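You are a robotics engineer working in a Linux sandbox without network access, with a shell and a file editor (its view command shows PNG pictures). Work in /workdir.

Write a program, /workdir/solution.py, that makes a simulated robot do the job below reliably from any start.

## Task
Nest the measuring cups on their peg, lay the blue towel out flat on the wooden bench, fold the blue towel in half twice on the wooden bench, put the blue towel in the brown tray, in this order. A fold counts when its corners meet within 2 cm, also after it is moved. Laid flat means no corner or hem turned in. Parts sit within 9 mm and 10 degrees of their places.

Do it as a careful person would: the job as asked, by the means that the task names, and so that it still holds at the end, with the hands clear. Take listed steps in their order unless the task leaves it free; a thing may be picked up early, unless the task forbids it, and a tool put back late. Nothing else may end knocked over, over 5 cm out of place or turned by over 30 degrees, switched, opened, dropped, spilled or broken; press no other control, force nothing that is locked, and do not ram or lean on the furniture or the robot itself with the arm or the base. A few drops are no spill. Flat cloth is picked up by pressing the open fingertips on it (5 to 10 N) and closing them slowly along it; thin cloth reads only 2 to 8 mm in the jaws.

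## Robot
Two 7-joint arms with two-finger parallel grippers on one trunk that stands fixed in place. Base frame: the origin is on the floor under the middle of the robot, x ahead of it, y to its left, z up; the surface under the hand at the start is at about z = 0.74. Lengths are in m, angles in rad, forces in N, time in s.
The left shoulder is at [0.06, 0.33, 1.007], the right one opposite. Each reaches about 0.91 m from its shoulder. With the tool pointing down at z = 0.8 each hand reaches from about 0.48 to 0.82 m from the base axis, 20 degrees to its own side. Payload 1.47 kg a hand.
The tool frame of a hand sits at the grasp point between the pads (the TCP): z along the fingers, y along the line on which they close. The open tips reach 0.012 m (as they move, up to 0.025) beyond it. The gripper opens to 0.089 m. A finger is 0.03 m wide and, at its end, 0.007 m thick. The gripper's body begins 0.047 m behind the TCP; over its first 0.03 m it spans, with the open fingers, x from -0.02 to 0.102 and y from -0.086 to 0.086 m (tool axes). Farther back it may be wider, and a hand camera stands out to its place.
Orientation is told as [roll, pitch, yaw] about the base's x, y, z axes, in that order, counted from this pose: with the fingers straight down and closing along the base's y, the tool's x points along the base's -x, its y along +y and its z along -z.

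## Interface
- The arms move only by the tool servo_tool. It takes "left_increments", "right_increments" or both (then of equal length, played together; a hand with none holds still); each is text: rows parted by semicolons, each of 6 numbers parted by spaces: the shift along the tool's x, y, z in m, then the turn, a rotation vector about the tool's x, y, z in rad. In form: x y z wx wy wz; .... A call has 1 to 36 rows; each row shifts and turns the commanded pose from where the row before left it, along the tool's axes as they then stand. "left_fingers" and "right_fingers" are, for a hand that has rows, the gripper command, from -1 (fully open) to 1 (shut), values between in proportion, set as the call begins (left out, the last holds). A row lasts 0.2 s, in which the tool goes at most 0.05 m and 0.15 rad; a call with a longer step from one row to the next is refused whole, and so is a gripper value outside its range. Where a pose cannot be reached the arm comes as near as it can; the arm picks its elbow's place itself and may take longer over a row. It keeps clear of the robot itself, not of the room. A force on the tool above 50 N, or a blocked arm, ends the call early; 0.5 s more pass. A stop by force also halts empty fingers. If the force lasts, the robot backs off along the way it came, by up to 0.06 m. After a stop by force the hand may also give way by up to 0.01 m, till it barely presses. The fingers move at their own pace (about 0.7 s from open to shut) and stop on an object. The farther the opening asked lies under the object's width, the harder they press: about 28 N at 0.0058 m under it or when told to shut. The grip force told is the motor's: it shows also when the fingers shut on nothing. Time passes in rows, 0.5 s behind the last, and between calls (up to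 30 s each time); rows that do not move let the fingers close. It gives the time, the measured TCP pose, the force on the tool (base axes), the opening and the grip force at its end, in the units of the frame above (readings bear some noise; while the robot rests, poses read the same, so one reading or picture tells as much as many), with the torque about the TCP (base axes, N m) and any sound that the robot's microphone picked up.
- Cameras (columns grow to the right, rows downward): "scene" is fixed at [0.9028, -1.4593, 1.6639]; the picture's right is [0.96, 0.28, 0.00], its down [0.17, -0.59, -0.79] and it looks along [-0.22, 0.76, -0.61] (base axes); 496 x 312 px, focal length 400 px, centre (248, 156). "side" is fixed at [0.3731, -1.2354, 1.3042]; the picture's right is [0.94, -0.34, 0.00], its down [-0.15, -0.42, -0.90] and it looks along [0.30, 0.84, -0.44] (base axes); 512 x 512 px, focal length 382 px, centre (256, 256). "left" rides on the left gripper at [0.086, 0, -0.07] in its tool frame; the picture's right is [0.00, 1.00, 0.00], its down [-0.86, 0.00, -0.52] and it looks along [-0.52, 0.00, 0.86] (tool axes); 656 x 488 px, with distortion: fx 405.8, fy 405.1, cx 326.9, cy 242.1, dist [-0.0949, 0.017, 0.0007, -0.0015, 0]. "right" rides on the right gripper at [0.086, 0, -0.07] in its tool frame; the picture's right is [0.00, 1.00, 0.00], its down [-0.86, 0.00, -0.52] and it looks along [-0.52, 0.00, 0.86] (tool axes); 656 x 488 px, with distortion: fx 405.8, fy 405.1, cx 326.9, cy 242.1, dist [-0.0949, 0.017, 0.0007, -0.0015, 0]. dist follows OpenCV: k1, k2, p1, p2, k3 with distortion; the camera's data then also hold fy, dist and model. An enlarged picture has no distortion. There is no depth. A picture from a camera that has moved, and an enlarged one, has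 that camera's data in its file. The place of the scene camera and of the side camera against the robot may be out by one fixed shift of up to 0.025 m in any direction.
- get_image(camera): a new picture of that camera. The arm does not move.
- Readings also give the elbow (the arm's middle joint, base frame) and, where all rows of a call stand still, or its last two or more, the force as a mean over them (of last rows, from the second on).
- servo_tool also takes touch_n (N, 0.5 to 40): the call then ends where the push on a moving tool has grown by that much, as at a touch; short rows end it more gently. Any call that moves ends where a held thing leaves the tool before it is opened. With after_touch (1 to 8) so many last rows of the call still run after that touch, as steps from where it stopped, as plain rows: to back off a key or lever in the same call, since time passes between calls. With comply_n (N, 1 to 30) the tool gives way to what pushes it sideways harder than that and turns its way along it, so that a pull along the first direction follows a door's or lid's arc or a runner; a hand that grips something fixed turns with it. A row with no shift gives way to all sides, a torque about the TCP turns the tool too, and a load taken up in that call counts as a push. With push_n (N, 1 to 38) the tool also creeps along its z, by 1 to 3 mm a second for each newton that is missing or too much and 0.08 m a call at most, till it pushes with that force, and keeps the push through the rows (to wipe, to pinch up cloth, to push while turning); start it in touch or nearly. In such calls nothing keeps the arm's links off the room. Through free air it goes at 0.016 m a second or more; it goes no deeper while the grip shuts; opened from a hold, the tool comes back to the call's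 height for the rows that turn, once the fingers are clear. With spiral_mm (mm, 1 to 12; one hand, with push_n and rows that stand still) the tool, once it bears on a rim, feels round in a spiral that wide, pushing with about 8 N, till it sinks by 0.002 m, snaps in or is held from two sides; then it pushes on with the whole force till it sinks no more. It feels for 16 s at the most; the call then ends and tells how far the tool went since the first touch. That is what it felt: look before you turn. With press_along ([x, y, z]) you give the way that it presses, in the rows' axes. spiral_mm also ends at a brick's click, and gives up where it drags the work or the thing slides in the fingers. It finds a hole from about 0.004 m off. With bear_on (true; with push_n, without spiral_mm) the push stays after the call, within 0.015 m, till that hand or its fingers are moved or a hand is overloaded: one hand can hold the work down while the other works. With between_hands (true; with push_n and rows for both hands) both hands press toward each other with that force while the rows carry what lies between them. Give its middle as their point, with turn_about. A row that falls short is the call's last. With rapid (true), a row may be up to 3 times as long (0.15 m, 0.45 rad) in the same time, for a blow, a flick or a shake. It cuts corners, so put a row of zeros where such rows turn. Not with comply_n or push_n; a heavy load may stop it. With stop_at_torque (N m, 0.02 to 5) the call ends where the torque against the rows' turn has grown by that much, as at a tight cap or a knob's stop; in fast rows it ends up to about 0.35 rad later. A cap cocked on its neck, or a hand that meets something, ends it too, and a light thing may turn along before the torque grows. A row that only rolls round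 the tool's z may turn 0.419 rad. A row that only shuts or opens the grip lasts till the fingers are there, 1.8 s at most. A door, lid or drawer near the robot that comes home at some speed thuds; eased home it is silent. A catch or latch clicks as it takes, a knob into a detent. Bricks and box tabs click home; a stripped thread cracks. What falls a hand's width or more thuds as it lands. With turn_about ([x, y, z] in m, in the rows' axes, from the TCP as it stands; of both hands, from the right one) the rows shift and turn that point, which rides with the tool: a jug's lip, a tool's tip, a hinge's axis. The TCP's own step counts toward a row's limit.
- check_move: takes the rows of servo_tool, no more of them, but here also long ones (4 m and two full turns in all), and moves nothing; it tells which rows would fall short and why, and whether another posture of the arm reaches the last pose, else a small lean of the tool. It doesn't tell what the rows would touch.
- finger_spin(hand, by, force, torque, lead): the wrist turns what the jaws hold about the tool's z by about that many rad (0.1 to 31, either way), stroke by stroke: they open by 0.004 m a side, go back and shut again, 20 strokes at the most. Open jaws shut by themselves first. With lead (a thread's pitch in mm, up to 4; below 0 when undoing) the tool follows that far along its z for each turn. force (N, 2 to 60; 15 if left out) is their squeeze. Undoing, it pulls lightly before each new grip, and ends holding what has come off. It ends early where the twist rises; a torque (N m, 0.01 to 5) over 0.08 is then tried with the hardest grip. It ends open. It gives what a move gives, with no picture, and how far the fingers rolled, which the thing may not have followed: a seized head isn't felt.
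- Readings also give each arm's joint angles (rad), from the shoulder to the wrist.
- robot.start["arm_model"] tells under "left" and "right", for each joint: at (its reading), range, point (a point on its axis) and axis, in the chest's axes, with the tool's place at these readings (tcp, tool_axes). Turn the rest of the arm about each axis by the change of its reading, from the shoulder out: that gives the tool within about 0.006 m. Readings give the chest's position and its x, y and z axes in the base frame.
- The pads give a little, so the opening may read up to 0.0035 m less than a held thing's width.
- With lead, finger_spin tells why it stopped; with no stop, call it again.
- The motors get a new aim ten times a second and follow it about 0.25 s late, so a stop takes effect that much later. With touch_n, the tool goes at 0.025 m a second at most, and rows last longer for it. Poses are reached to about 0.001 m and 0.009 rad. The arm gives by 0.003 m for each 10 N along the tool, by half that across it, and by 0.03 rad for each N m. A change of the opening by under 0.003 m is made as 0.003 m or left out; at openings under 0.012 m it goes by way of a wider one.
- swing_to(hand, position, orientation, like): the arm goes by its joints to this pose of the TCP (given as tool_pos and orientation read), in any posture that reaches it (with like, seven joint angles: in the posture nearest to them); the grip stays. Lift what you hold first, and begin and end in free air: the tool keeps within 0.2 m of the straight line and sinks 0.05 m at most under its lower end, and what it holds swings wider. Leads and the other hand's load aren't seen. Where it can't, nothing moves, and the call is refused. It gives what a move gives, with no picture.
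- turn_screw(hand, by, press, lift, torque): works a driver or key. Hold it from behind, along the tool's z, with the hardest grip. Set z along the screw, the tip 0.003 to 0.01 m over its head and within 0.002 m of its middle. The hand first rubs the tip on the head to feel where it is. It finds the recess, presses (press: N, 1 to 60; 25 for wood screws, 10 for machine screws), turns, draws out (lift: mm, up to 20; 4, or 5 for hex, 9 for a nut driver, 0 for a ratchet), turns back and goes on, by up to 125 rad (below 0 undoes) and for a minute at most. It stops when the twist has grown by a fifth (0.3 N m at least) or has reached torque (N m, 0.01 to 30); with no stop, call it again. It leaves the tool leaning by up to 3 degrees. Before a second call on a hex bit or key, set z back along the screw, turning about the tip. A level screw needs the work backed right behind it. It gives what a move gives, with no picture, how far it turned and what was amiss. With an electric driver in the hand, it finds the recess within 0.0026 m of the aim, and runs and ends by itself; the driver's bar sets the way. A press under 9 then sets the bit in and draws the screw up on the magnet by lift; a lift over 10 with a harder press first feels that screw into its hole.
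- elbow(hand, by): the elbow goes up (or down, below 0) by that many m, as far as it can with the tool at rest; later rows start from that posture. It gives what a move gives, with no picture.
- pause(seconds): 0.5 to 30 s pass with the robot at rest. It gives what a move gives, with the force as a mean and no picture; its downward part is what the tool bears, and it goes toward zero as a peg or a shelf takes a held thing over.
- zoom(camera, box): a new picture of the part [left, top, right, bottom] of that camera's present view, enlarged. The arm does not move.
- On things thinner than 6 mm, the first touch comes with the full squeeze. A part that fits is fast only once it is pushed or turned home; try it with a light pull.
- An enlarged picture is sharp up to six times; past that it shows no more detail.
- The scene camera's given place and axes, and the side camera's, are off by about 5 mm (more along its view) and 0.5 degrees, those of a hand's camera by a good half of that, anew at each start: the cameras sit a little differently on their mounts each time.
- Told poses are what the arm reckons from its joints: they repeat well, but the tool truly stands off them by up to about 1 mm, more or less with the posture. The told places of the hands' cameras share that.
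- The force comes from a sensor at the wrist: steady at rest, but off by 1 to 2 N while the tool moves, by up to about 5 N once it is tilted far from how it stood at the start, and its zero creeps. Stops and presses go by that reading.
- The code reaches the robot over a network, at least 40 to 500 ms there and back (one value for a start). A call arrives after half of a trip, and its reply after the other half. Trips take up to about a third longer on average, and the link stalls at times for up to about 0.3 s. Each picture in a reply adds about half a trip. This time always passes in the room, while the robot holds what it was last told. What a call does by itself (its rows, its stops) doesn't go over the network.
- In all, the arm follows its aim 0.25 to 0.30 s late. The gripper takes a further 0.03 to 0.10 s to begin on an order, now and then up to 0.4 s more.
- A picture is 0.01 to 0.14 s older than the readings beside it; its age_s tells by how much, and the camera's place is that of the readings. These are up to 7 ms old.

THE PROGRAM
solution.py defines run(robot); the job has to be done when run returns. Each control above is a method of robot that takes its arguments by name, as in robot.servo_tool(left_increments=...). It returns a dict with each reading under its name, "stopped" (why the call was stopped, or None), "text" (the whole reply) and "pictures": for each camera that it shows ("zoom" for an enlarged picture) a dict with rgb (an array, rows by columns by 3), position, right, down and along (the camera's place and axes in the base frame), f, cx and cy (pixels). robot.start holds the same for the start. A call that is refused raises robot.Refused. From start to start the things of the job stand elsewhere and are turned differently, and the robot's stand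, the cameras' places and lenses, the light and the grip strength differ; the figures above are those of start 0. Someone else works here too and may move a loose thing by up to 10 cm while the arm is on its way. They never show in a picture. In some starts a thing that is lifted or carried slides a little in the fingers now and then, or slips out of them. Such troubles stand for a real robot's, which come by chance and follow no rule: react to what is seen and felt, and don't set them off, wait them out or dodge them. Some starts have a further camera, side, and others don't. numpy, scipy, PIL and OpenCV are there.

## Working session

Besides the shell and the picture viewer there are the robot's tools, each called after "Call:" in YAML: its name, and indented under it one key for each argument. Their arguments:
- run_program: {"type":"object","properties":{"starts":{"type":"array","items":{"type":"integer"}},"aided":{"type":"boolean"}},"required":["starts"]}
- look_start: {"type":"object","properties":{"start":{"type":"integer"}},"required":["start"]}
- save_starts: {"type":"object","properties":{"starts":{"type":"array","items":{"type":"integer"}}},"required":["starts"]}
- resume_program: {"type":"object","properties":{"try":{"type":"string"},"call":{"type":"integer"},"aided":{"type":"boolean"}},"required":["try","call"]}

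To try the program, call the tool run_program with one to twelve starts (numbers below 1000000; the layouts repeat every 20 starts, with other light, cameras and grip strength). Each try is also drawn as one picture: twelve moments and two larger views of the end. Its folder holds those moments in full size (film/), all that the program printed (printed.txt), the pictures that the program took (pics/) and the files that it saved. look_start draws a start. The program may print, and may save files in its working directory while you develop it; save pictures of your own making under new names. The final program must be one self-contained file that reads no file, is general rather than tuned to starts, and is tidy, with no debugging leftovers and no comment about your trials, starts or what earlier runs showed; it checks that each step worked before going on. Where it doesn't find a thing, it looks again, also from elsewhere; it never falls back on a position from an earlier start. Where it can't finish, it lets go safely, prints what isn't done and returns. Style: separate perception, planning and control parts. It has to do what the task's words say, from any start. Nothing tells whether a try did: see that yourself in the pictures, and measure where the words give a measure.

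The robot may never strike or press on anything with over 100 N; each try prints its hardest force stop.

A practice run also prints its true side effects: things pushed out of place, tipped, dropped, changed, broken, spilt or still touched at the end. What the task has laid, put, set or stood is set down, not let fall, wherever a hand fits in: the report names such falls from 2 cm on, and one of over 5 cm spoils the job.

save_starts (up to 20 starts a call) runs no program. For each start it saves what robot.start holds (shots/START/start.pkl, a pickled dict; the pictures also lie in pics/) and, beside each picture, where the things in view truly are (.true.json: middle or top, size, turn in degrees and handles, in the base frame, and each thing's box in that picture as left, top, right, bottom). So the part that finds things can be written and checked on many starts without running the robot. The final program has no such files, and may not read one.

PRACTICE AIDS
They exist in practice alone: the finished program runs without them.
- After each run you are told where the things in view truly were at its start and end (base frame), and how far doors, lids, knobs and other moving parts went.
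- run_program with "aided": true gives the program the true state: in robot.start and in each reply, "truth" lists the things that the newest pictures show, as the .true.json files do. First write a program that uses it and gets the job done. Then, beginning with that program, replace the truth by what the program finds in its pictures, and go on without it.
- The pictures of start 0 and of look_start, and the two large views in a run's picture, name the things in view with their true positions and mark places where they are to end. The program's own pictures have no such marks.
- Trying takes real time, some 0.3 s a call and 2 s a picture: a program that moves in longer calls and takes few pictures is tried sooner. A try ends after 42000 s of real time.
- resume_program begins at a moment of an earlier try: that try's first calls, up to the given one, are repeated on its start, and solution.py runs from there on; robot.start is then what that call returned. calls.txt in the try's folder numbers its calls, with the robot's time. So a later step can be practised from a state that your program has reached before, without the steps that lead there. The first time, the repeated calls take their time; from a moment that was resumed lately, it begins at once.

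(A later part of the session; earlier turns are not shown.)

View /workdir/tmp/a.png

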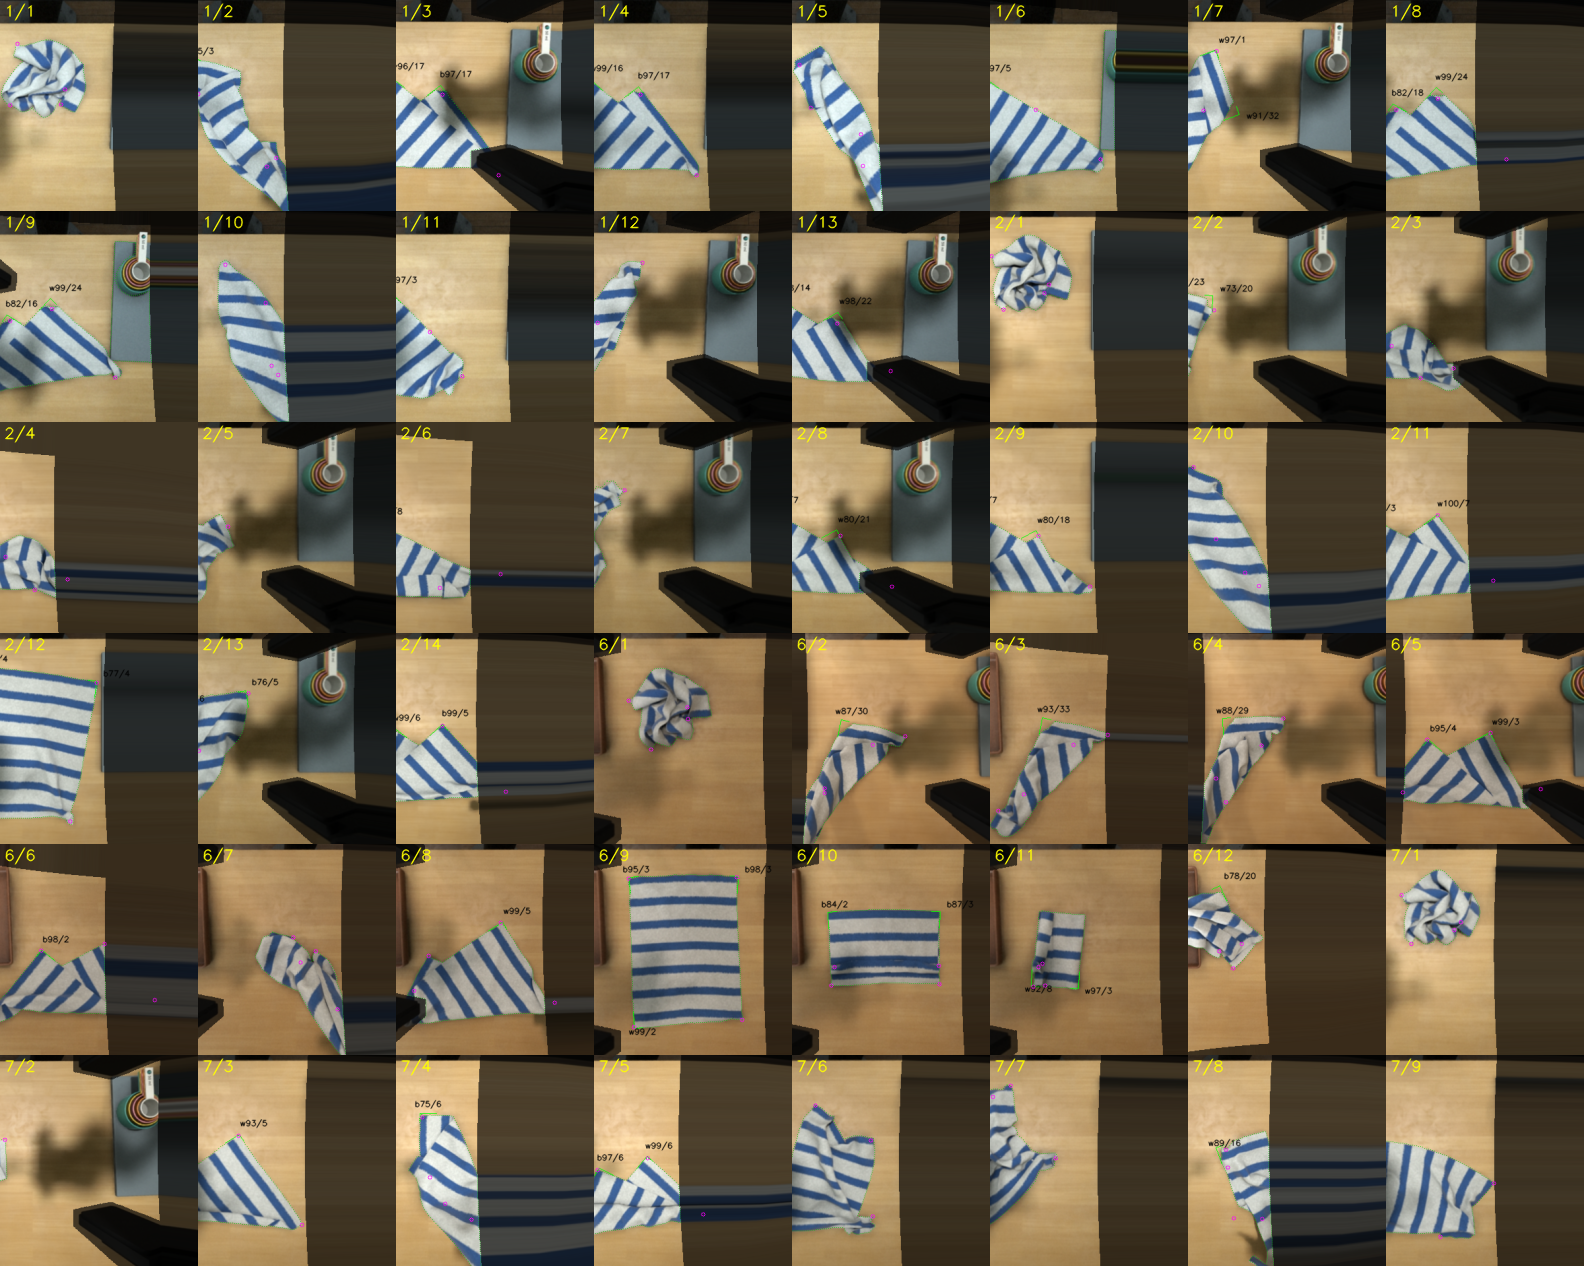

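```bash
cd /workdir; ls src dev; wc -l src/*; cat mkt.sh; cat src/00_head.py src/20_vision.py
```

```text
dev:
base.py
callpic.py
colours.py
colours2.py
cupdata.py
dbg.py
exp1.py
exp2.py
exp3.py
exp4.py
exp5.py
exp6.py
exp_common.py
fake.py
fit_dims.py
fit_fingers.py
fsheet.py
kin.py
offline.py
old_control.py
proto_fold.py
queue.json
run_cups.py
run_e1.py
run_e2.py
run_e3.py
run_e4.py
run_e5.py
run_t1.py
run_t2.py
stack.py
t1.py
t2.py
t3.py
t4.py
t5.py
t6.py
t7.py
t8.py
t9.py
test_cups.py
test_grasp.py
test_mount.py
test_mount2.py
test_rect.py
towel_dbg.py
towelviz.py
truth.py
wsheet.py
zoommap.py

src:
00_head.py
20_vision.py
30_cups.py
35_bench.py
37_towel.py
40_plan.py
42_plan_cups.py
44_plan_towel.py
50_control.py
60_cupjob.py
70_toweljob.py
90_run.py
   131 src/00_head.py
   248 src/20_vision.py
   223 src/30_cups.py
    99 src/35_bench.py
   163 src/37_towel.py
   138 src/40_plan.py
   173 src/42_plan_cups.py
   151 src/44_plan_towel.py
   150 src/50_control.py
   243 src/60_cupjob.py
   298 src/70_toweljob.py
    14 src/90_run.py
  2031 total
#!/bin/bash
cd /workdir; ./mk.sh src/00* src/20* src/3* src/4* src/50* src/60* src/7* src/90* dev/dbg.py dev/towelviz.py dev/towel_dbg.py "$@"
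"""Nest the measuring cups, lay the towel flat, fold it twice and put it in the tray."""
from functools import cached_property, lru_cache
from itertools import combinations, product

import cv2
import numpy as np
from scipy.spatial.transform import Rotation

HANDS = ("left", "right")
SIDE = {"left": 1.0, "right": -1.0}
OTHER = {"left": "right", "right": "left"}
UP = np.array([0.0, 0.0, 1.0])
BENCH_Z = 0.74

# ----------------------------------------------------------------------------
# Geometry
# ----------------------------------------------------------------------------
FINGERS_DOWN = np.diag([-1.0, 1.0, -1.0])


def unit(v):
    v = np.asarray(v, float)
    return v / max(np.linalg.norm(v), 1e-12)


def wrap(angle):
    return (angle + np.pi) % (2 * np.pi) - np.pi


def heading(v):
    return float(np.arctan2(v[1], v[0]))


def direction(angle):
    return np.array([np.cos(angle), np.sin(angle)])


def normal(v):
    """The plane vector turned a quarter turn counterclockwise."""
    return np.array([-v[1], v[0]])


def at_height(xy, z):
    return np.array([xy[0], xy[1], z])


def turn(vector):
    return cv2.Rodrigues(np.asarray(vector, float))[0]


def turn_vector(matrix):
    return Rotation.from_matrix(matrix).as_rotvec()


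def tool_axes(yaw, lean=(0.0, 0.0)):
    """Fingers down at this yaw, then swung toward the plane vector lean by its length (rad)."""
    return turn([lean[1], -lean[0], 0.0]) @ turn([0.0, 0.0, yaw]) @ FINGERS_DOWN


class Pose:
    """A place and axes (the columns of a rotation); a * b is b, given in the frame a."""

    def __init__(self, place=(0.0, 0.0, 0.0), axes=np.eye(3)):
        self.place, self.axes = np.array(place, float), np.array(axes, float)

    def __mul__(self, other):
        return Pose(self.apply(other.place), self.axes @ other.axes)

    def apply(self, points):
        return np.asarray(points) @ self.axes.T + self.place

    def inverse(self):
        return Pose(-self.place @ self.axes, self.axes.T)

    def moved(self, shift, twist=(0.0, 0.0, 0.0)):
        """Shifted and turned along the axes of the frame it is given in."""
        return Pose(self.place + shift, turn(twist) @ self.axes)

    def offset_from(self, other):
        """The shift and twist by which the other pose is moved onto this one."""
        return np.r_[self.place - other.place, turn_vector(self.axes @ other.axes.T)]

    def toward(self, other, share):
        return self.moved(*(share * other.offset_from(self)).reshape(2, 3))

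    def angle_to(self, other):
        return float(np.linalg.norm(turn_vector(self.axes.T @ other.axes)))

    def distance_to(self, other):
        return float(np.linalg.norm(self.place - other.place))


def circle(radius, z, x=0.0, count=64):
    angles = np.arange(count) * 2 * np.pi / count
    return np.c_[x + radius * np.cos(angles), radius * np.sin(angles), np.full(count, z)]


def box(xs, ys, zs):
    return np.array([[x, y, z] for x in xs for y in ys for z in zs], float)


# ----------------------------------------------------------------------------
# The hand, in its tool frame
# ----------------------------------------------------------------------------
FULL_OPENING = 0.0888
ARM_RADIUS = 0.06
BALL = np.r_[circle(1.08, 0.0, count=8), circle(0.76, 0.76, count=8), circle(0.76, -0.76, count=8), [UP, -UP]]
HAND_BALLS = np.array([[0.086, 0, -0.07, 0.032]] + [[0, side * 0.03, z, radius] for side in (1, -1) for z, radius in
                                                    ((-0.015, 0.03), (-0.075, 0.042), (-0.125, 0.042))])
CAMERA = Pose([0.0863, 0.0, -0.0704], turn([0, -0.5434, 0]) @ turn([0, 0, np.pi / 2]))


def tip_reach(opening):
    """How far the fingertips stand beyond the TCP; they swing on links as they close."""
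    return float(np.interp(opening, [0.0, 0.02, 0.05, 0.07, FULL_OPENING], [0.0275, 0.027, 0.024, 0.0195, 0.0125]))


def finger_parts(opening):
    """The two fingers with their links, each as the corner points of a convex body."""
    tip, pad = tip_reach(opening), opening / 2
    finger = np.r_[box((-0.016, 0.016), (pad, pad + 0.009), (tip + 0.001,)),
                   box((-0.017, 0.017), (pad, pad + 0.013), (tip - 0.04,))]
    link = box((-0.019, 0.019), (pad - 0.002, pad + 0.035), (tip - 0.038, tip - 0.075))
    return [part * [1, side, 1] for part in (finger, link) for side in (1, -1)]


def hand_parts(opening):
    """The fingers, the gripper's body and the camera with its stalk."""
    return finger_parts(opening) + [box((-0.04, 0.04), (-0.066, 0.066), (-0.06, -0.15)),
                                    np.r_[box((0.066, 0.106), (-0.022, 0.022), (-0.052, -0.088)),
                                          box((0.03,), (-0.01, 0.01), (-0.115, -0.13))]]


# ----------------------------------------------------------------------------
# Perception: pictures and colours
# ----------------------------------------------------------------------------
# Each colour is a line in the plane of log(red / green) and log(blue / green), counted from the bench's wood.
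SHADES = {
    "wood": [(-0.04, 0.12), (0.02, -0.14)],
    "grey": [(-0.30, 0.45), (-0.285, 0.41)],
    "white": [(-0.21, 0.36), (-0.12, 0.22)],
    "teal": [(-0.5, 0.39), (-2.0, 0.24)],
    "yellow": [(-0.04, -0.28), (0.16, -2.0)],
    "pink": [(0.0, 0.44), (1.2, 0.65)],
    "orange": [(0.2, 0.0), (0.3, -0.4), (0.9, -2.0)],
    "brown": [(0.0, 0.26), (0.1, 0.2), (0.16, 0.1)],
    "blue": [(-0.38, 0.62), (-0.8, 0.95)],
}
SHADE_STEP, SHADE_SPAN = 0.01, 2.0


@lru_cache(maxsize=None)
def shade_distances(name):
    """For every hue of the table, how far it lies from this colour's line."""
    steps = np.arange(-SHADE_SPAN, SHADE_SPAN, SHADE_STEP)
    hues, line = np.dstack(np.meshgrid(steps, steps)), np.array(SHADES[name])
    distances = []
    for a, b in zip(line[:-1], line[1:]):
        share = np.clip((hues - a) @ (b - a) / ((b - a) @ (b - a)), 0, 1)
        distances.append(np.linalg.norm(hues - a - share[..., None] * (b - a), axis=-1))
    return np.min(distances, 0).astype(np.float32)


@lru_cache(maxsize=None)
def shade_table(names):
    """For every hue of the table, from 0 to 1, how much nearer it is to one of these colours than to the rest."""
    own = np.min([shade_distances(name) for name in names], 0)
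    rest = np.min([shade_distances(name) for name in SHADES if name not in names], 0)
    return np.clip(0.5 + 1.0 * (rest - own) / (rest + own + 0.01), 0, 1)


def sample(image, pixels):
    """The image's values at a table of pixels."""
    return cv2.remap(image, pixels.astype(np.float32), None, cv2.INTER_LINEAR, borderMode=cv2.BORDER_REPLICATE)


class Camera:
    """A lens at a pose, whose axes are the picture's right, its down and the way it looks."""

    def __init__(self, picture, pose):
        self.pose = pose
        self.focal = np.array([picture["f"], picture.get("fy", picture["f"])])
        self.centre = np.array([picture["cx"], picture["cy"]]) - 0.5
        self.dist = np.array(picture.get("dist", np.zeros(5)), float)
        self.size = np.array(picture["rgb"].shape[1::-1])

    def _distort(self, ideal):
        k1, k2, p1, p2, k3 = self.dist
        x, y = ideal[..., 0], ideal[..., 1]
        r2 = np.minimum(x * x + y * y, 2.0)
        gain = 1 + r2 * (k1 + r2 * (k2 + r2 * k3))
        return np.stack([x * gain + 2 * p1 * x * y + p2 * (r2 + 2 * x * x),
                         y * gain + 2 * p2 * x * y + p1 * (r2 + 2 * y * y)], -1)

    def flatten(self, points):
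        """Points as an ideal camera of focal length 1 would see them."""
        local = (np.asarray(points) - self.pose.place) @ self.pose.axes
        return local[..., :2] / np.maximum(local[..., 2:], 5e-3)

    def project(self, points):
        return self._distort(self.flatten(points)) * self.focal + self.centre

    def rays(self, pixels):
        seen = (np.asarray(pixels, float) - self.centre) / self.focal
        ideal = seen.copy()
        for _ in range(6):
            ideal += seen - self._distort(ideal)
        return np.concatenate([ideal, np.ones_like(ideal[..., :1])], -1) @ self.pose.axes.T

    def on_plane(self, pixels, z):
        rays = self.rays(pixels)
        return self.pose.place + rays * ((z - self.pose.place[2]) / np.minimum(rays[..., 2:], -1e-3))

    def paint(self, parts):
        """The mask of the pixels that these convex bodies cover."""
        mask = np.zeros(self.size[::-1], np.uint8)
        for part in parts:
            corners = np.clip(self.project(part), -5000, 5000).round().astype(np.int32)
            cv2.fillConvexPoly(mask, cv2.convexHull(corners), 1)
        return mask


def told_pose(picture):
    return Pose(picture["position"], np.array([picture["right"], picture["down"], picture["along"]]).T)


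class View(Camera):
    """One picture: its hues counted from the wood's, and the part of it that the robot does not hide."""

    def __init__(self, picture, mount=Pose(), wood=None, hiding=()):
        self.told = told_pose(picture)
        super().__init__(picture, self.told * mount)
        self.rgb = cv2.GaussianBlur(picture["rgb"].astype(np.float32), (0, 0), 0.8)
        logs = np.log(self.rgb + 4)
        self.hues = logs[..., ::2] - logs[..., 1:2]
        self.free = np.ones(self.size[::-1], np.uint8)
        self.hide(hiding)
        self.wood = self._commonest_warm_hue() if wood is None else wood
        self.hues -= self.wood
        self._likeness = {}

    def hide(self, parts):
        self.free &= 1 - cv2.dilate(self.paint(parts), np.ones((7, 7), np.uint8))

    def _commonest_warm_hue(self):
        lit = self.rgb[..., 1] > 0.5 * np.percentile(self.rgb[..., 1], 90)
        hues = self.hues[lit & (self.free > 0) & (self.hues[..., 0] - self.hues[..., 1] > 0.25)][::5]
        if not len(hues):
            return np.array([0.19, -0.43], np.float32)
        wood = np.median(hues, 0)
        for spread in (0.25, 0.15, 0.1):
            gaps = np.linalg.norm(hues - wood, axis=1)
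            wood = np.median(hues[gaps <= max(spread, gaps.min())], 0)
        return wood

    def likeness(self, *names):
        """From 0 to 1, how much each pixel looks like one of these colours."""
        if names not in self._likeness:
            self._likeness[names] = sample(shade_table(names), (self.hues + SHADE_SPAN) / SHADE_STEP)
        return self._likeness[names]

    def shows(self, pixels):
        inside = np.all((pixels >= 2) & (pixels < self.size - 3), axis=-1)
        index = np.clip(pixels, 0, self.size - 1).astype(int)
        return inside & (self.free[index[..., 1], index[..., 0]] > 0)


# ----------------------------------------------------------------------------
# Perception: fitting a shape to the edges in pictures
# ----------------------------------------------------------------------------
def profiles(image, pixels, normals, reach, step):
    """The image's values along short lines through the pixels, and the offsets at which they are taken."""
    offsets = np.arange(-round(reach / step), round(reach / step) + 1) * step
    return sample(image, pixels[:, None] + offsets[:, None] * normals[:, None]), offsets


def peaks(strength, offsets):
    """Where each row of strength is greatest, between the samples, and how great it is there."""
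    rows = np.arange(len(strength))
    best = np.clip(strength.argmax(1), 1, len(offsets) - 2)
    before, at, after = (strength[rows, best + k] for k in (-1, 0, 1))
    part = np.clip(0.5 * (before - after) / np.minimum(before - 2 * at + after, -1e-9), -1, 1)
    return offsets[best] + part * (offsets[1] - offsets[0]), at


def normals_of(camera, points, tangents):
    along = camera.project(points + 1e-4 * tangents) - camera.project(points)
    return np.c_[along[:, 1], -along[:, 0]] / np.maximum(np.linalg.norm(along, axis=1, keepdims=True), 1e-12)


class Sighting:
    """Points of a thing, in its own frame, and the edges at which a camera sees them."""

    def __init__(self, camera, points, pixels, normals, weights):
        self.camera, self.points, self.pixels, self.normals, self.weights = camera, points, pixels, normals, weights

    def misses(self, pose):
        return ((self.camera.project(pose.apply(self.points)) - self.pixels) * self.normals).sum(1)


def least_misses(misses, weights, tolerance, values, slack):
    """The values, kept within slack of zero, that make the misses least; misses far past the tolerance count little."""
    for _ in range(3):
        miss = misses(values)
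        slopes = np.array([misses(values + step) - miss for step in 1e-6 * np.eye(len(values))]).T / 1e-6
        pull = weights / (tolerance ** 2 + miss ** 2)
        values = values - np.linalg.solve((slopes.T * pull) @ slopes + np.diag(slack ** -2.0),
                                          slopes.T @ (pull * miss) + values / slack ** 2)
    return values


def adjust(pose, sightings, tolerance, anchor, slack):
    """Moves a pose so that its points fall on the edges seen, while it keeps within slack of the anchor."""
    def misses(values):
        moved = anchor.moved(values[:3], values[3:])
        return np.concatenate([sighting.misses(moved) for sighting in sightings])

    values = least_misses(misses, np.concatenate([sighting.weights for sighting in sightings]), tolerance,
                          pose.offset_from(anchor), slack)
    return anchor.moved(values[:3], values[3:])


def finger_edges():
    """Points and tangents of the straight outlines of the open fingers; the finger lies to the tangent's left."""
    pad = FULL_OPENING / 2
    lines = [((0.0128, pad + 0.0035, 0.0132), (0.0128, pad + 0.008, 0.0132), 4),
             ((-0.011, pad, 0.0113), (0.011, pad, 0.0113), 12),
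             ((-0.0149, pad, -0.019), (-0.0149, pad, 0.007), 14),
             ((0.0128, pad + 0.0089, 0.011), (0.0128, pad + 0.0089, -0.003), 8),
             ((0.0128, pad + 0.01, -0.009), (0.0128, pad + 0.01, -0.025), 8)]
    points = np.concatenate([np.linspace(start, end, count) for start, end, count in lines])
    tangents = np.concatenate([np.tile(unit(np.subtract(end, start)), (count, 1)) for start, end, count in lines])
    return np.r_[points, points * [1, -1, 1]], np.r_[tangents, tangents * [-1, 1, -1]]


class Mount:
    """How a hand's camera sits off its told pose, found from things of known shape in its pictures."""

    SLACK = np.array([0.003, 0.003, 0.005, 0.003, 0.003, 0.003])

    def __init__(self, pictures, tools):
        """The pictures show the wide open fingers; tools are the hand's poses as they were taken."""
        grey = np.mean([picture["rgb"].mean(2) for picture in pictures], 0).astype(np.float32)
        grey, self.camera = cv2.GaussianBlur(grey, (0, 0), 0.8), Camera(pictures[0], Pose())
        points, tangents = finger_edges()
        points = np.mean([(told_pose(picture).inverse() * tool).apply(points) for picture, tool in zip(pictures, tools)], 0)
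        self.error = Pose()
        for reach in (30, 22, 12, 6, 3, 2):
            pixels = self.camera.project(self.error.apply(points))
            normals = normals_of(self.camera, self.error.apply(points), tangents @ CAMERA.axes)
            values, offsets = profiles(grey, pixels, normals, reach, 0.5)
            offset, rise = peaks(np.gradient(values, axis=1), offsets)
            weights = 0.25 * np.clip(rise / 8, 0, 1) ** 2 * (pixels[:, 1] < self.camera.size[1] - 4)
            self.fingers = Sighting(self.camera, points, pixels + offset[:, None] * normals, normals, weights)
            self.error = adjust(self.error, [self.fingers], max(0.8, reach / 6), Pose(), self.SLACK)

    @property
    def pose(self):
        return self.error.inverse()

    def refine(self, things, tolerance):
        """Fits the mount along with the poses of things, each given as (pose, anchor, slack, sightings)."""
        def poses(values):
            return [anchor.moved(part[:3], part[3:]) for anchor, part in zip(anchors, values.reshape(-1, 6))]

        def misses(values):
            error, *moved = poses(values)
            return np.concatenate([self.fingers.misses(error)] + [
                sighting.misses(sighting.camera.pose * error * sighting.camera.told.inverse() * pose)
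                for pose, thing in zip(moved, things) for sighting in thing[3]])

        unknowns = [(self.error, Pose(), self.SLACK)] + [thing[:3] for thing in things]
        anchors = [anchor for _, anchor, _ in unknowns]
        weights = [self.fingers.weights] + [0.25 * sighting.weights for thing in things for sighting in thing[3]]
        self.error, *moved = poses(least_misses(
            misses, np.concatenate(weights), tolerance,
            np.concatenate([pose.offset_from(anchor) for pose, anchor, _ in unknowns]),
            np.concatenate([slack for _, _, slack in unknowns])))
        return moved
```

```bash
cd /workdir; cat src/35_bench.py src/37_towel.py
```

```text
# ----------------------------------------------------------------------------
# Perception: the bench from above
# ----------------------------------------------------------------------------
BOARD_SIZE, TRAY_SIZE, TRAY_HEIGHT, TRAY_FLOOR = (0.36, 0.23), (0.29, 0.225), 0.035, 0.006


class Grid:
    """A level map of the bench: rows run along x and columns along y."""

    def __init__(self, step, low=(0.1, -0.8), high=(1.1, 0.75)):
        self.step, self.low = step, np.array(low)
        self.xy = np.dstack(np.meshgrid(*(np.arange(a, b, step) for a, b in zip(low, high)), indexing="ij"))

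    def cells(self, xy):
        """Plane points as (column, row)."""
        return ((np.asarray(xy)[..., :2] - self.low) / self.step)[..., ::-1]

    def points(self, cells):
        return np.asarray(cells, float)[..., ::-1] * self.step + self.low

    def likeness(self, views, z, *colours):
        """For each group of colours, the mean likeness of the cells at this height; then how many views show them."""
        points = np.dstack([self.xy, np.full(self.xy.shape[:2], z)])
        sums, count = np.zeros((len(colours),) + points.shape[:2], np.float32), np.zeros(points.shape[:2], np.float32)
        for view in views:
            pixels = view.project(points)
            shown = view.shows(pixels) & ((points - view.pose.place) @ view.pose.axes[:, 2] > 0.05)
            sums += [sample(view.likeness(*names), pixels) * shown for names in colours]
            count += shown
        return (*(sums / np.maximum(count, 1)), count)


class Rectangle:
    """A rectangle in the plane: its middle, the heading of its first side, and the lengths of both."""

    def __init__(self, middle, angle, size):
        self.middle, self.angle, self.size = np.array(middle[:2], float), float(angle), np.array(size, float)
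        self.axes = np.array([direction(angle), normal(direction(angle))])

    def local(self, points):
        return (np.asarray(points)[..., :2] - self.middle) @ self.axes.T

    def at(self, local):
        return self.middle + np.asarray(local) @ self.axes

    def corners(self):
        return self.at(np.array([[1, 1], [-1, 1], [-1, -1], [1, -1]]) * self.size / 2)

    def gap(self, points):
        """How far each point lies outside; below zero inside."""
        beyond = np.abs(self.local(points)) - self.size / 2
        return np.linalg.norm(np.maximum(beyond, 0), axis=-1) + np.minimum(beyond.max(-1), 0)


def best_rectangle(grid, worth, size, angles):
    """The rectangle of this size that holds the most worth, and its mean worth."""
    best, side = (None, -np.inf), int(np.hypot(*worth.shape))
    for angle in angles:
        frame = Rectangle(grid.xy.mean((0, 1)), angle, size)
        to_cells = np.c_[frame.axes.T[::-1], grid.cells(frame.at(np.full(2, -side / 2 * grid.step)))]
        turned = cv2.warpAffine(worth.astype(np.float32), to_cells, (side, side), flags=cv2.INTER_LINEAR | cv2.WARP_INVERSE_MAP)
        _, mean, _, cell = cv2.minMaxLoc(cv2.blur(turned, tuple(int(length / grid.step / 2) * 2 + 1 for length in size)))
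        if mean > best[1]:
            best = Rectangle(frame.at((np.array(cell) - side / 2) * grid.step), angle, size), mean
    return best


def find_rectangle(views, colours, z, size):
    """A flat thing of known colours and size on the bench, or None."""
    grid = Grid(0.005)
    own, wood, count = grid.likeness(views, z, colours, ("wood",))
    worth = np.where(grid.xy[..., 0] > find_bench_edge(views), own - 0.3 - 0.7 * wood, -1) * (count > 0)
    coarse, mean = best_rectangle(grid, worth, size, np.arange(-np.pi / 2, np.pi / 2, 0.1))
    if mean < 0.08:
        return None
    grid = Grid(0.002, coarse.middle - 0.24, coarse.middle + 0.24)
    own, count = grid.likeness(views, z, colours)
    near = np.abs(coarse.gap(grid.xy)) < 0.03
    return best_rectangle(grid, (own - 0.5) * (count > 0) * near + 0.5 * (coarse.gap(grid.xy) <= -0.03), size,
                          coarse.angle + np.arange(-0.08, 0.09, 0.01))[0]


def find_board(views):
    return find_rectangle(views, ("grey", "white"), BENCH_Z + BOARD_THICK, BOARD_SIZE)


def find_tray(views):
    return find_rectangle(views, ("brown",), BENCH_Z + TRAY_HEIGHT, TRAY_SIZE)


def find_bench_edge(views):
    """How far ahead of the robot the bench begins."""
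    grid = Grid(0.003, (0.12, -0.6), (0.42, 0.4))
    wood, count = grid.likeness(views, BENCH_Z, ("wood",))
    share = (wood > 0.6).sum(1) / np.maximum((count > 0).sum(1), 1)
    step = [share[row:row + 6].min() - share[row - 6:row].mean() for row in range(6, len(share) - 6)]
    return float(grid.xy[6 + np.argmax(step), 0, 0])


# ----------------------------------------------------------------------------
# Perception: the towel
# ----------------------------------------------------------------------------
TOWEL_LENGTH, TOWEL_WIDTH, CLOTH_Z = 0.45, 0.336, BENCH_Z + 0.002
BLUE, PALE, BARE = range(3)
# The stripes run along the short edges; these are the bands on both sides of each of the two hems.
HEM_BANDS = {"blue": [(-0.015, 0.0, BARE), (0.0, 0.019, BLUE), (0.019, 0.041, PALE), (0.041, 0.063, PALE)],
             "white": [(-0.015, 0.0, BARE), (0.0, 0.021, PALE), (0.021, 0.0435, BLUE), (0.0435, 0.064, PALE)]}
SURE = 0.72  # the score from which a corner counts as recognised


class Corner:
    """A corner of the towel, with the ways along its long edge and along its hem, and how well it shows.

    Its place is where the two edges would meet; gap tells how much of the tip is curled or turned in.
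    """

    def __init__(self, place, inward, along, hem=None, score=0.0, gap=0.0):
        self.place, self.inward, self.along, self.hem, self.score, self.gap = place, inward, along, hem, score, gap

    def at(self, inward, along):
        return self.place + inward * self.inward + along * self.along


@lru_cache(maxsize=None)
def corner_patches(hem):
    """The patches of one colour along both edges of a corner, short of its tip, as (points, colour)."""
    def patch(inward, along):
        return np.dstack(np.meshgrid(np.linspace(*inward, 4), np.linspace(*along, 4))).reshape(-1, 2)

    patches = [(patch((near + 0.003, far - 0.003), along), colour) for near, far, colour in HEM_BANDS[hem]
               for along in ((0.04, 0.06), (0.07, 0.095))]
    patches += [(patch((0.047, 0.06), (0.002, 0.016)), PALE), (patch((0.035, 0.06), (-0.012, -0.002)), BARE),
                (patch((-0.012, 0.025), (-0.015, -0.006)), BARE)]
    return np.array([points for points, _ in patches]), np.array([colour for _, colour in patches])


class TowelMap:
    """The towel seen from above: the colours of the bench's cells and the towel's outline among them."""

    def __init__(self, views, scene):
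        self.grid, self.views = Grid(0.002, (0.16, -0.76), (1.04, 0.5)), views
        blue, pale, count = self.grid.likeness(views, CLOTH_Z, ("blue",), ("white", "grey"))
        self.seen, possible = count > 0, scene.may_be_cloth(self.grid.xy)
        blue, pale = blue * possible, pale * possible
        self.colours = np.dstack([blue, pale, np.clip(self.seen - blue - pale, 0, 1)]).astype(np.float32)
        cloth = cv2.morphologyEx((blue + pale > 0.5).astype(np.uint8), cv2.MORPH_OPEN, np.ones((3, 3), np.uint8))
        _, labels = cv2.connectedComponents(cloth)
        stripes = np.bincount(labels.ravel(), ((blue > 0.6) & (cloth > 0)).ravel())
        self.found = stripes.max() * self.grid.step ** 2 > 0.0008
        self.mask = np.zeros_like(cloth)
        if self.found:
            contour = max(cv2.findContours((labels == stripes.argmax()).astype(np.uint8), cv2.RETR_EXTERNAL,
                                           cv2.CHAIN_APPROX_NONE)[0], key=len)
            cv2.fillPoly(self.mask, [contour], 1)
            self.outline = self.grid.points(contour[:, 0])
            self.points = self.grid.xy[self.mask > 0]
            self.middle, self.area = self.points.mean(0), len(self.points) * self.grid.step ** 2

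    def colours_at(self, points):
        cells = self.grid.cells(points)
        return sample(self.colours, cells.reshape(len(cells), -1, 2)).reshape(cells.shape[:-1] + (3,))

    def gap_to(self, point):
        return float(np.linalg.norm(self.outline - point, axis=1).min())

    @cached_property
    def tips(self):
        """The points at which the outline juts out, the sharpest first, each with the way into the cloth."""
        radius, tips = 0.025, []
        near = [self.points[np.linalg.norm(self.points - point, axis=1) < radius] for point in self.outline[::2]]
        shares = np.array([len(points) for points in near]) * self.grid.step ** 2 / (np.pi * radius ** 2)
        for k in np.argsort(shares):
            point = self.outline[2 * k]
            if shares[k] < 0.46 and all(np.linalg.norm(point - other) > radius for other, _ in tips):
                tips.append((point, unit(near[k].mean(0) - point)))
        return tips

    def match_corner(self, guess, hem, reach, twist):
        """The corner with this hem that shows best within reach and twist of a guess."""
        patches, colours = corner_patches(hem)
        shifts = np.dstack(np.meshgrid(*[np.linspace(-reach, reach, 7)] * 2)).reshape(-1, 2)
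        frames = np.array([[guess.inward, guess.along] @ turn(-angle * UP)[:2, :2]
                           for angle in np.linspace(-twist, twist, 11)])
        points = guess.place + shifts[:, None, None, None] + (patches @ frames[:, None])
        shown = self.colours_at(points.reshape((-1,) + points.shape[2:])).mean(2)[:, np.arange(len(colours)), colours]
        best = (shown.mean(1) + 0.3 * shown.min(1)).argmax()
        place = guess.place + shifts[best // len(frames)]
        return Corner(place, *frames[best % len(frames)], hem, float(shown[best].min()), self.gap_to(place))

    @cached_property
    def corners(self):
        """The corners that are recognised at the tips of the outline, the best first."""
        found, corners = [], []
        for point, way in self.tips:
            edges = unit(way + normal(way)), unit(way - normal(way))
            for order, hem in product((1, -1), HEM_BANDS):
                corner = Corner(point - 0.006 * way, *edges[::order])
                for reach, twist in ((0.024, 0.55), (0.008, 0.12), (0.003, 0.04)):
                    corner = self.match_corner(corner, hem, reach, twist)
                found.append(corner)
        for corner in sorted(found, key=lambda corner: 8 * corner.gap - corner.score):
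            if corner.score > SURE and all(np.linalg.norm(corner.place - other.place) > 0.035 for other in corners):
                corners.append(corner)
        return corners

    def hidden(self):
        """The points of the outline beyond which the views show nothing."""
        beside = cv2.dilate((~self.seen).astype(np.uint8), np.ones((9, 9), np.uint8))
        return self.grid.xy[(beside > 0) & (self.mask > 0)]


class Quad:
    """The four straight edges that fit the towel's outline.

    The corners are the far left, near left, near right and far right one; the sides left, near, right and far.
    """

    def __init__(self, towel):
        middle, size, angle = cv2.minAreaRect(towel.outline.astype(np.float32))
        turns = int(np.round(angle / 90))
        frame = Rectangle(middle, np.radians(angle - 90 * turns), np.roll(size, turns))
        local, lines = frame.local(towel.outline), []
        for axis, sign in ((0, 1), (1, 1), (0, -1), (1, -1)):
            edge = (np.abs(local[:, 1 - axis]) < 0.42 * frame.size[1 - axis]) & (sign * local[:, axis] > 0)
            points = towel.outline[edge] if edge.sum() > 5 else towel.outline
            line = cv2.fitLine(points.astype(np.float32), cv2.DIST_L1, 0, 1e-4, 1e-3).ravel()
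            out = normal(line[:2]) * np.sign(sign * normal(line[:2]) @ frame.axes[axis])
            lines.append(np.r_[out, out @ line[2:] + towel.grid.step / 2])
        pairs = np.stack([lines, np.roll(lines, -1, 0)], 1)
        self.corners = np.array([np.linalg.lstsq(pair[:, :2], pair[:, 2], rcond=None)[0] for pair in pairs])
        self.sides = np.linalg.norm(self.corners - np.roll(self.corners, -1, 0), axis=1)
        self.middles = (self.corners + np.roll(self.corners, -1, 0)) / 2
        self.middle = self.corners.mean(0)
        self.gaps = np.array([towel.gap_to(corner) for corner in self.corners])
        self.size, self.area = frame.size + towel.grid.step, towel.area

    def matches(self, length, width, under, over):
        """Whether it is a full rectangle of this length (outward from the robot) and width, within these margins."""
        excess = self.sides - [length, width, length, width]
        return excess.min() > -under and excess.max() < over and self.area > 0.965 * length * width


def hem_pairs(corners):
    """The pairs of corners that may be the two ends of one hem."""
    for first, second in combinations(corners, 2):
        apart = second.place - first.place
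        facing = min(first.along @ unit(apart), -second.along @ unit(apart)) > 0.8 and np.linalg.norm(apart) > 0.24
        clear = min(first.score, second.score) > 0.92 and max(first.gap, second.gap) < 0.008
        if first.hem == second.hem and np.linalg.norm(apart) < TOWEL_WIDTH + 0.015 and (facing or clear):
            yield first, second


def neighbours(corners, hem, held):
    """The corners that may share their hem with the corner held at this point; its hem may be unknown (None)."""
    for corner in corners:
        toward = held - at_height(corner.place, CLOTH_Z)
        near, straight = (0.15, 0.6) if hem else (0.23, 0.9)
        if (hem in (corner.hem, None) and near < np.linalg.norm(toward) < TOWEL_WIDTH + 0.02
                and corner.along @ unit(toward[:2]) > straight):
            yield corner
```

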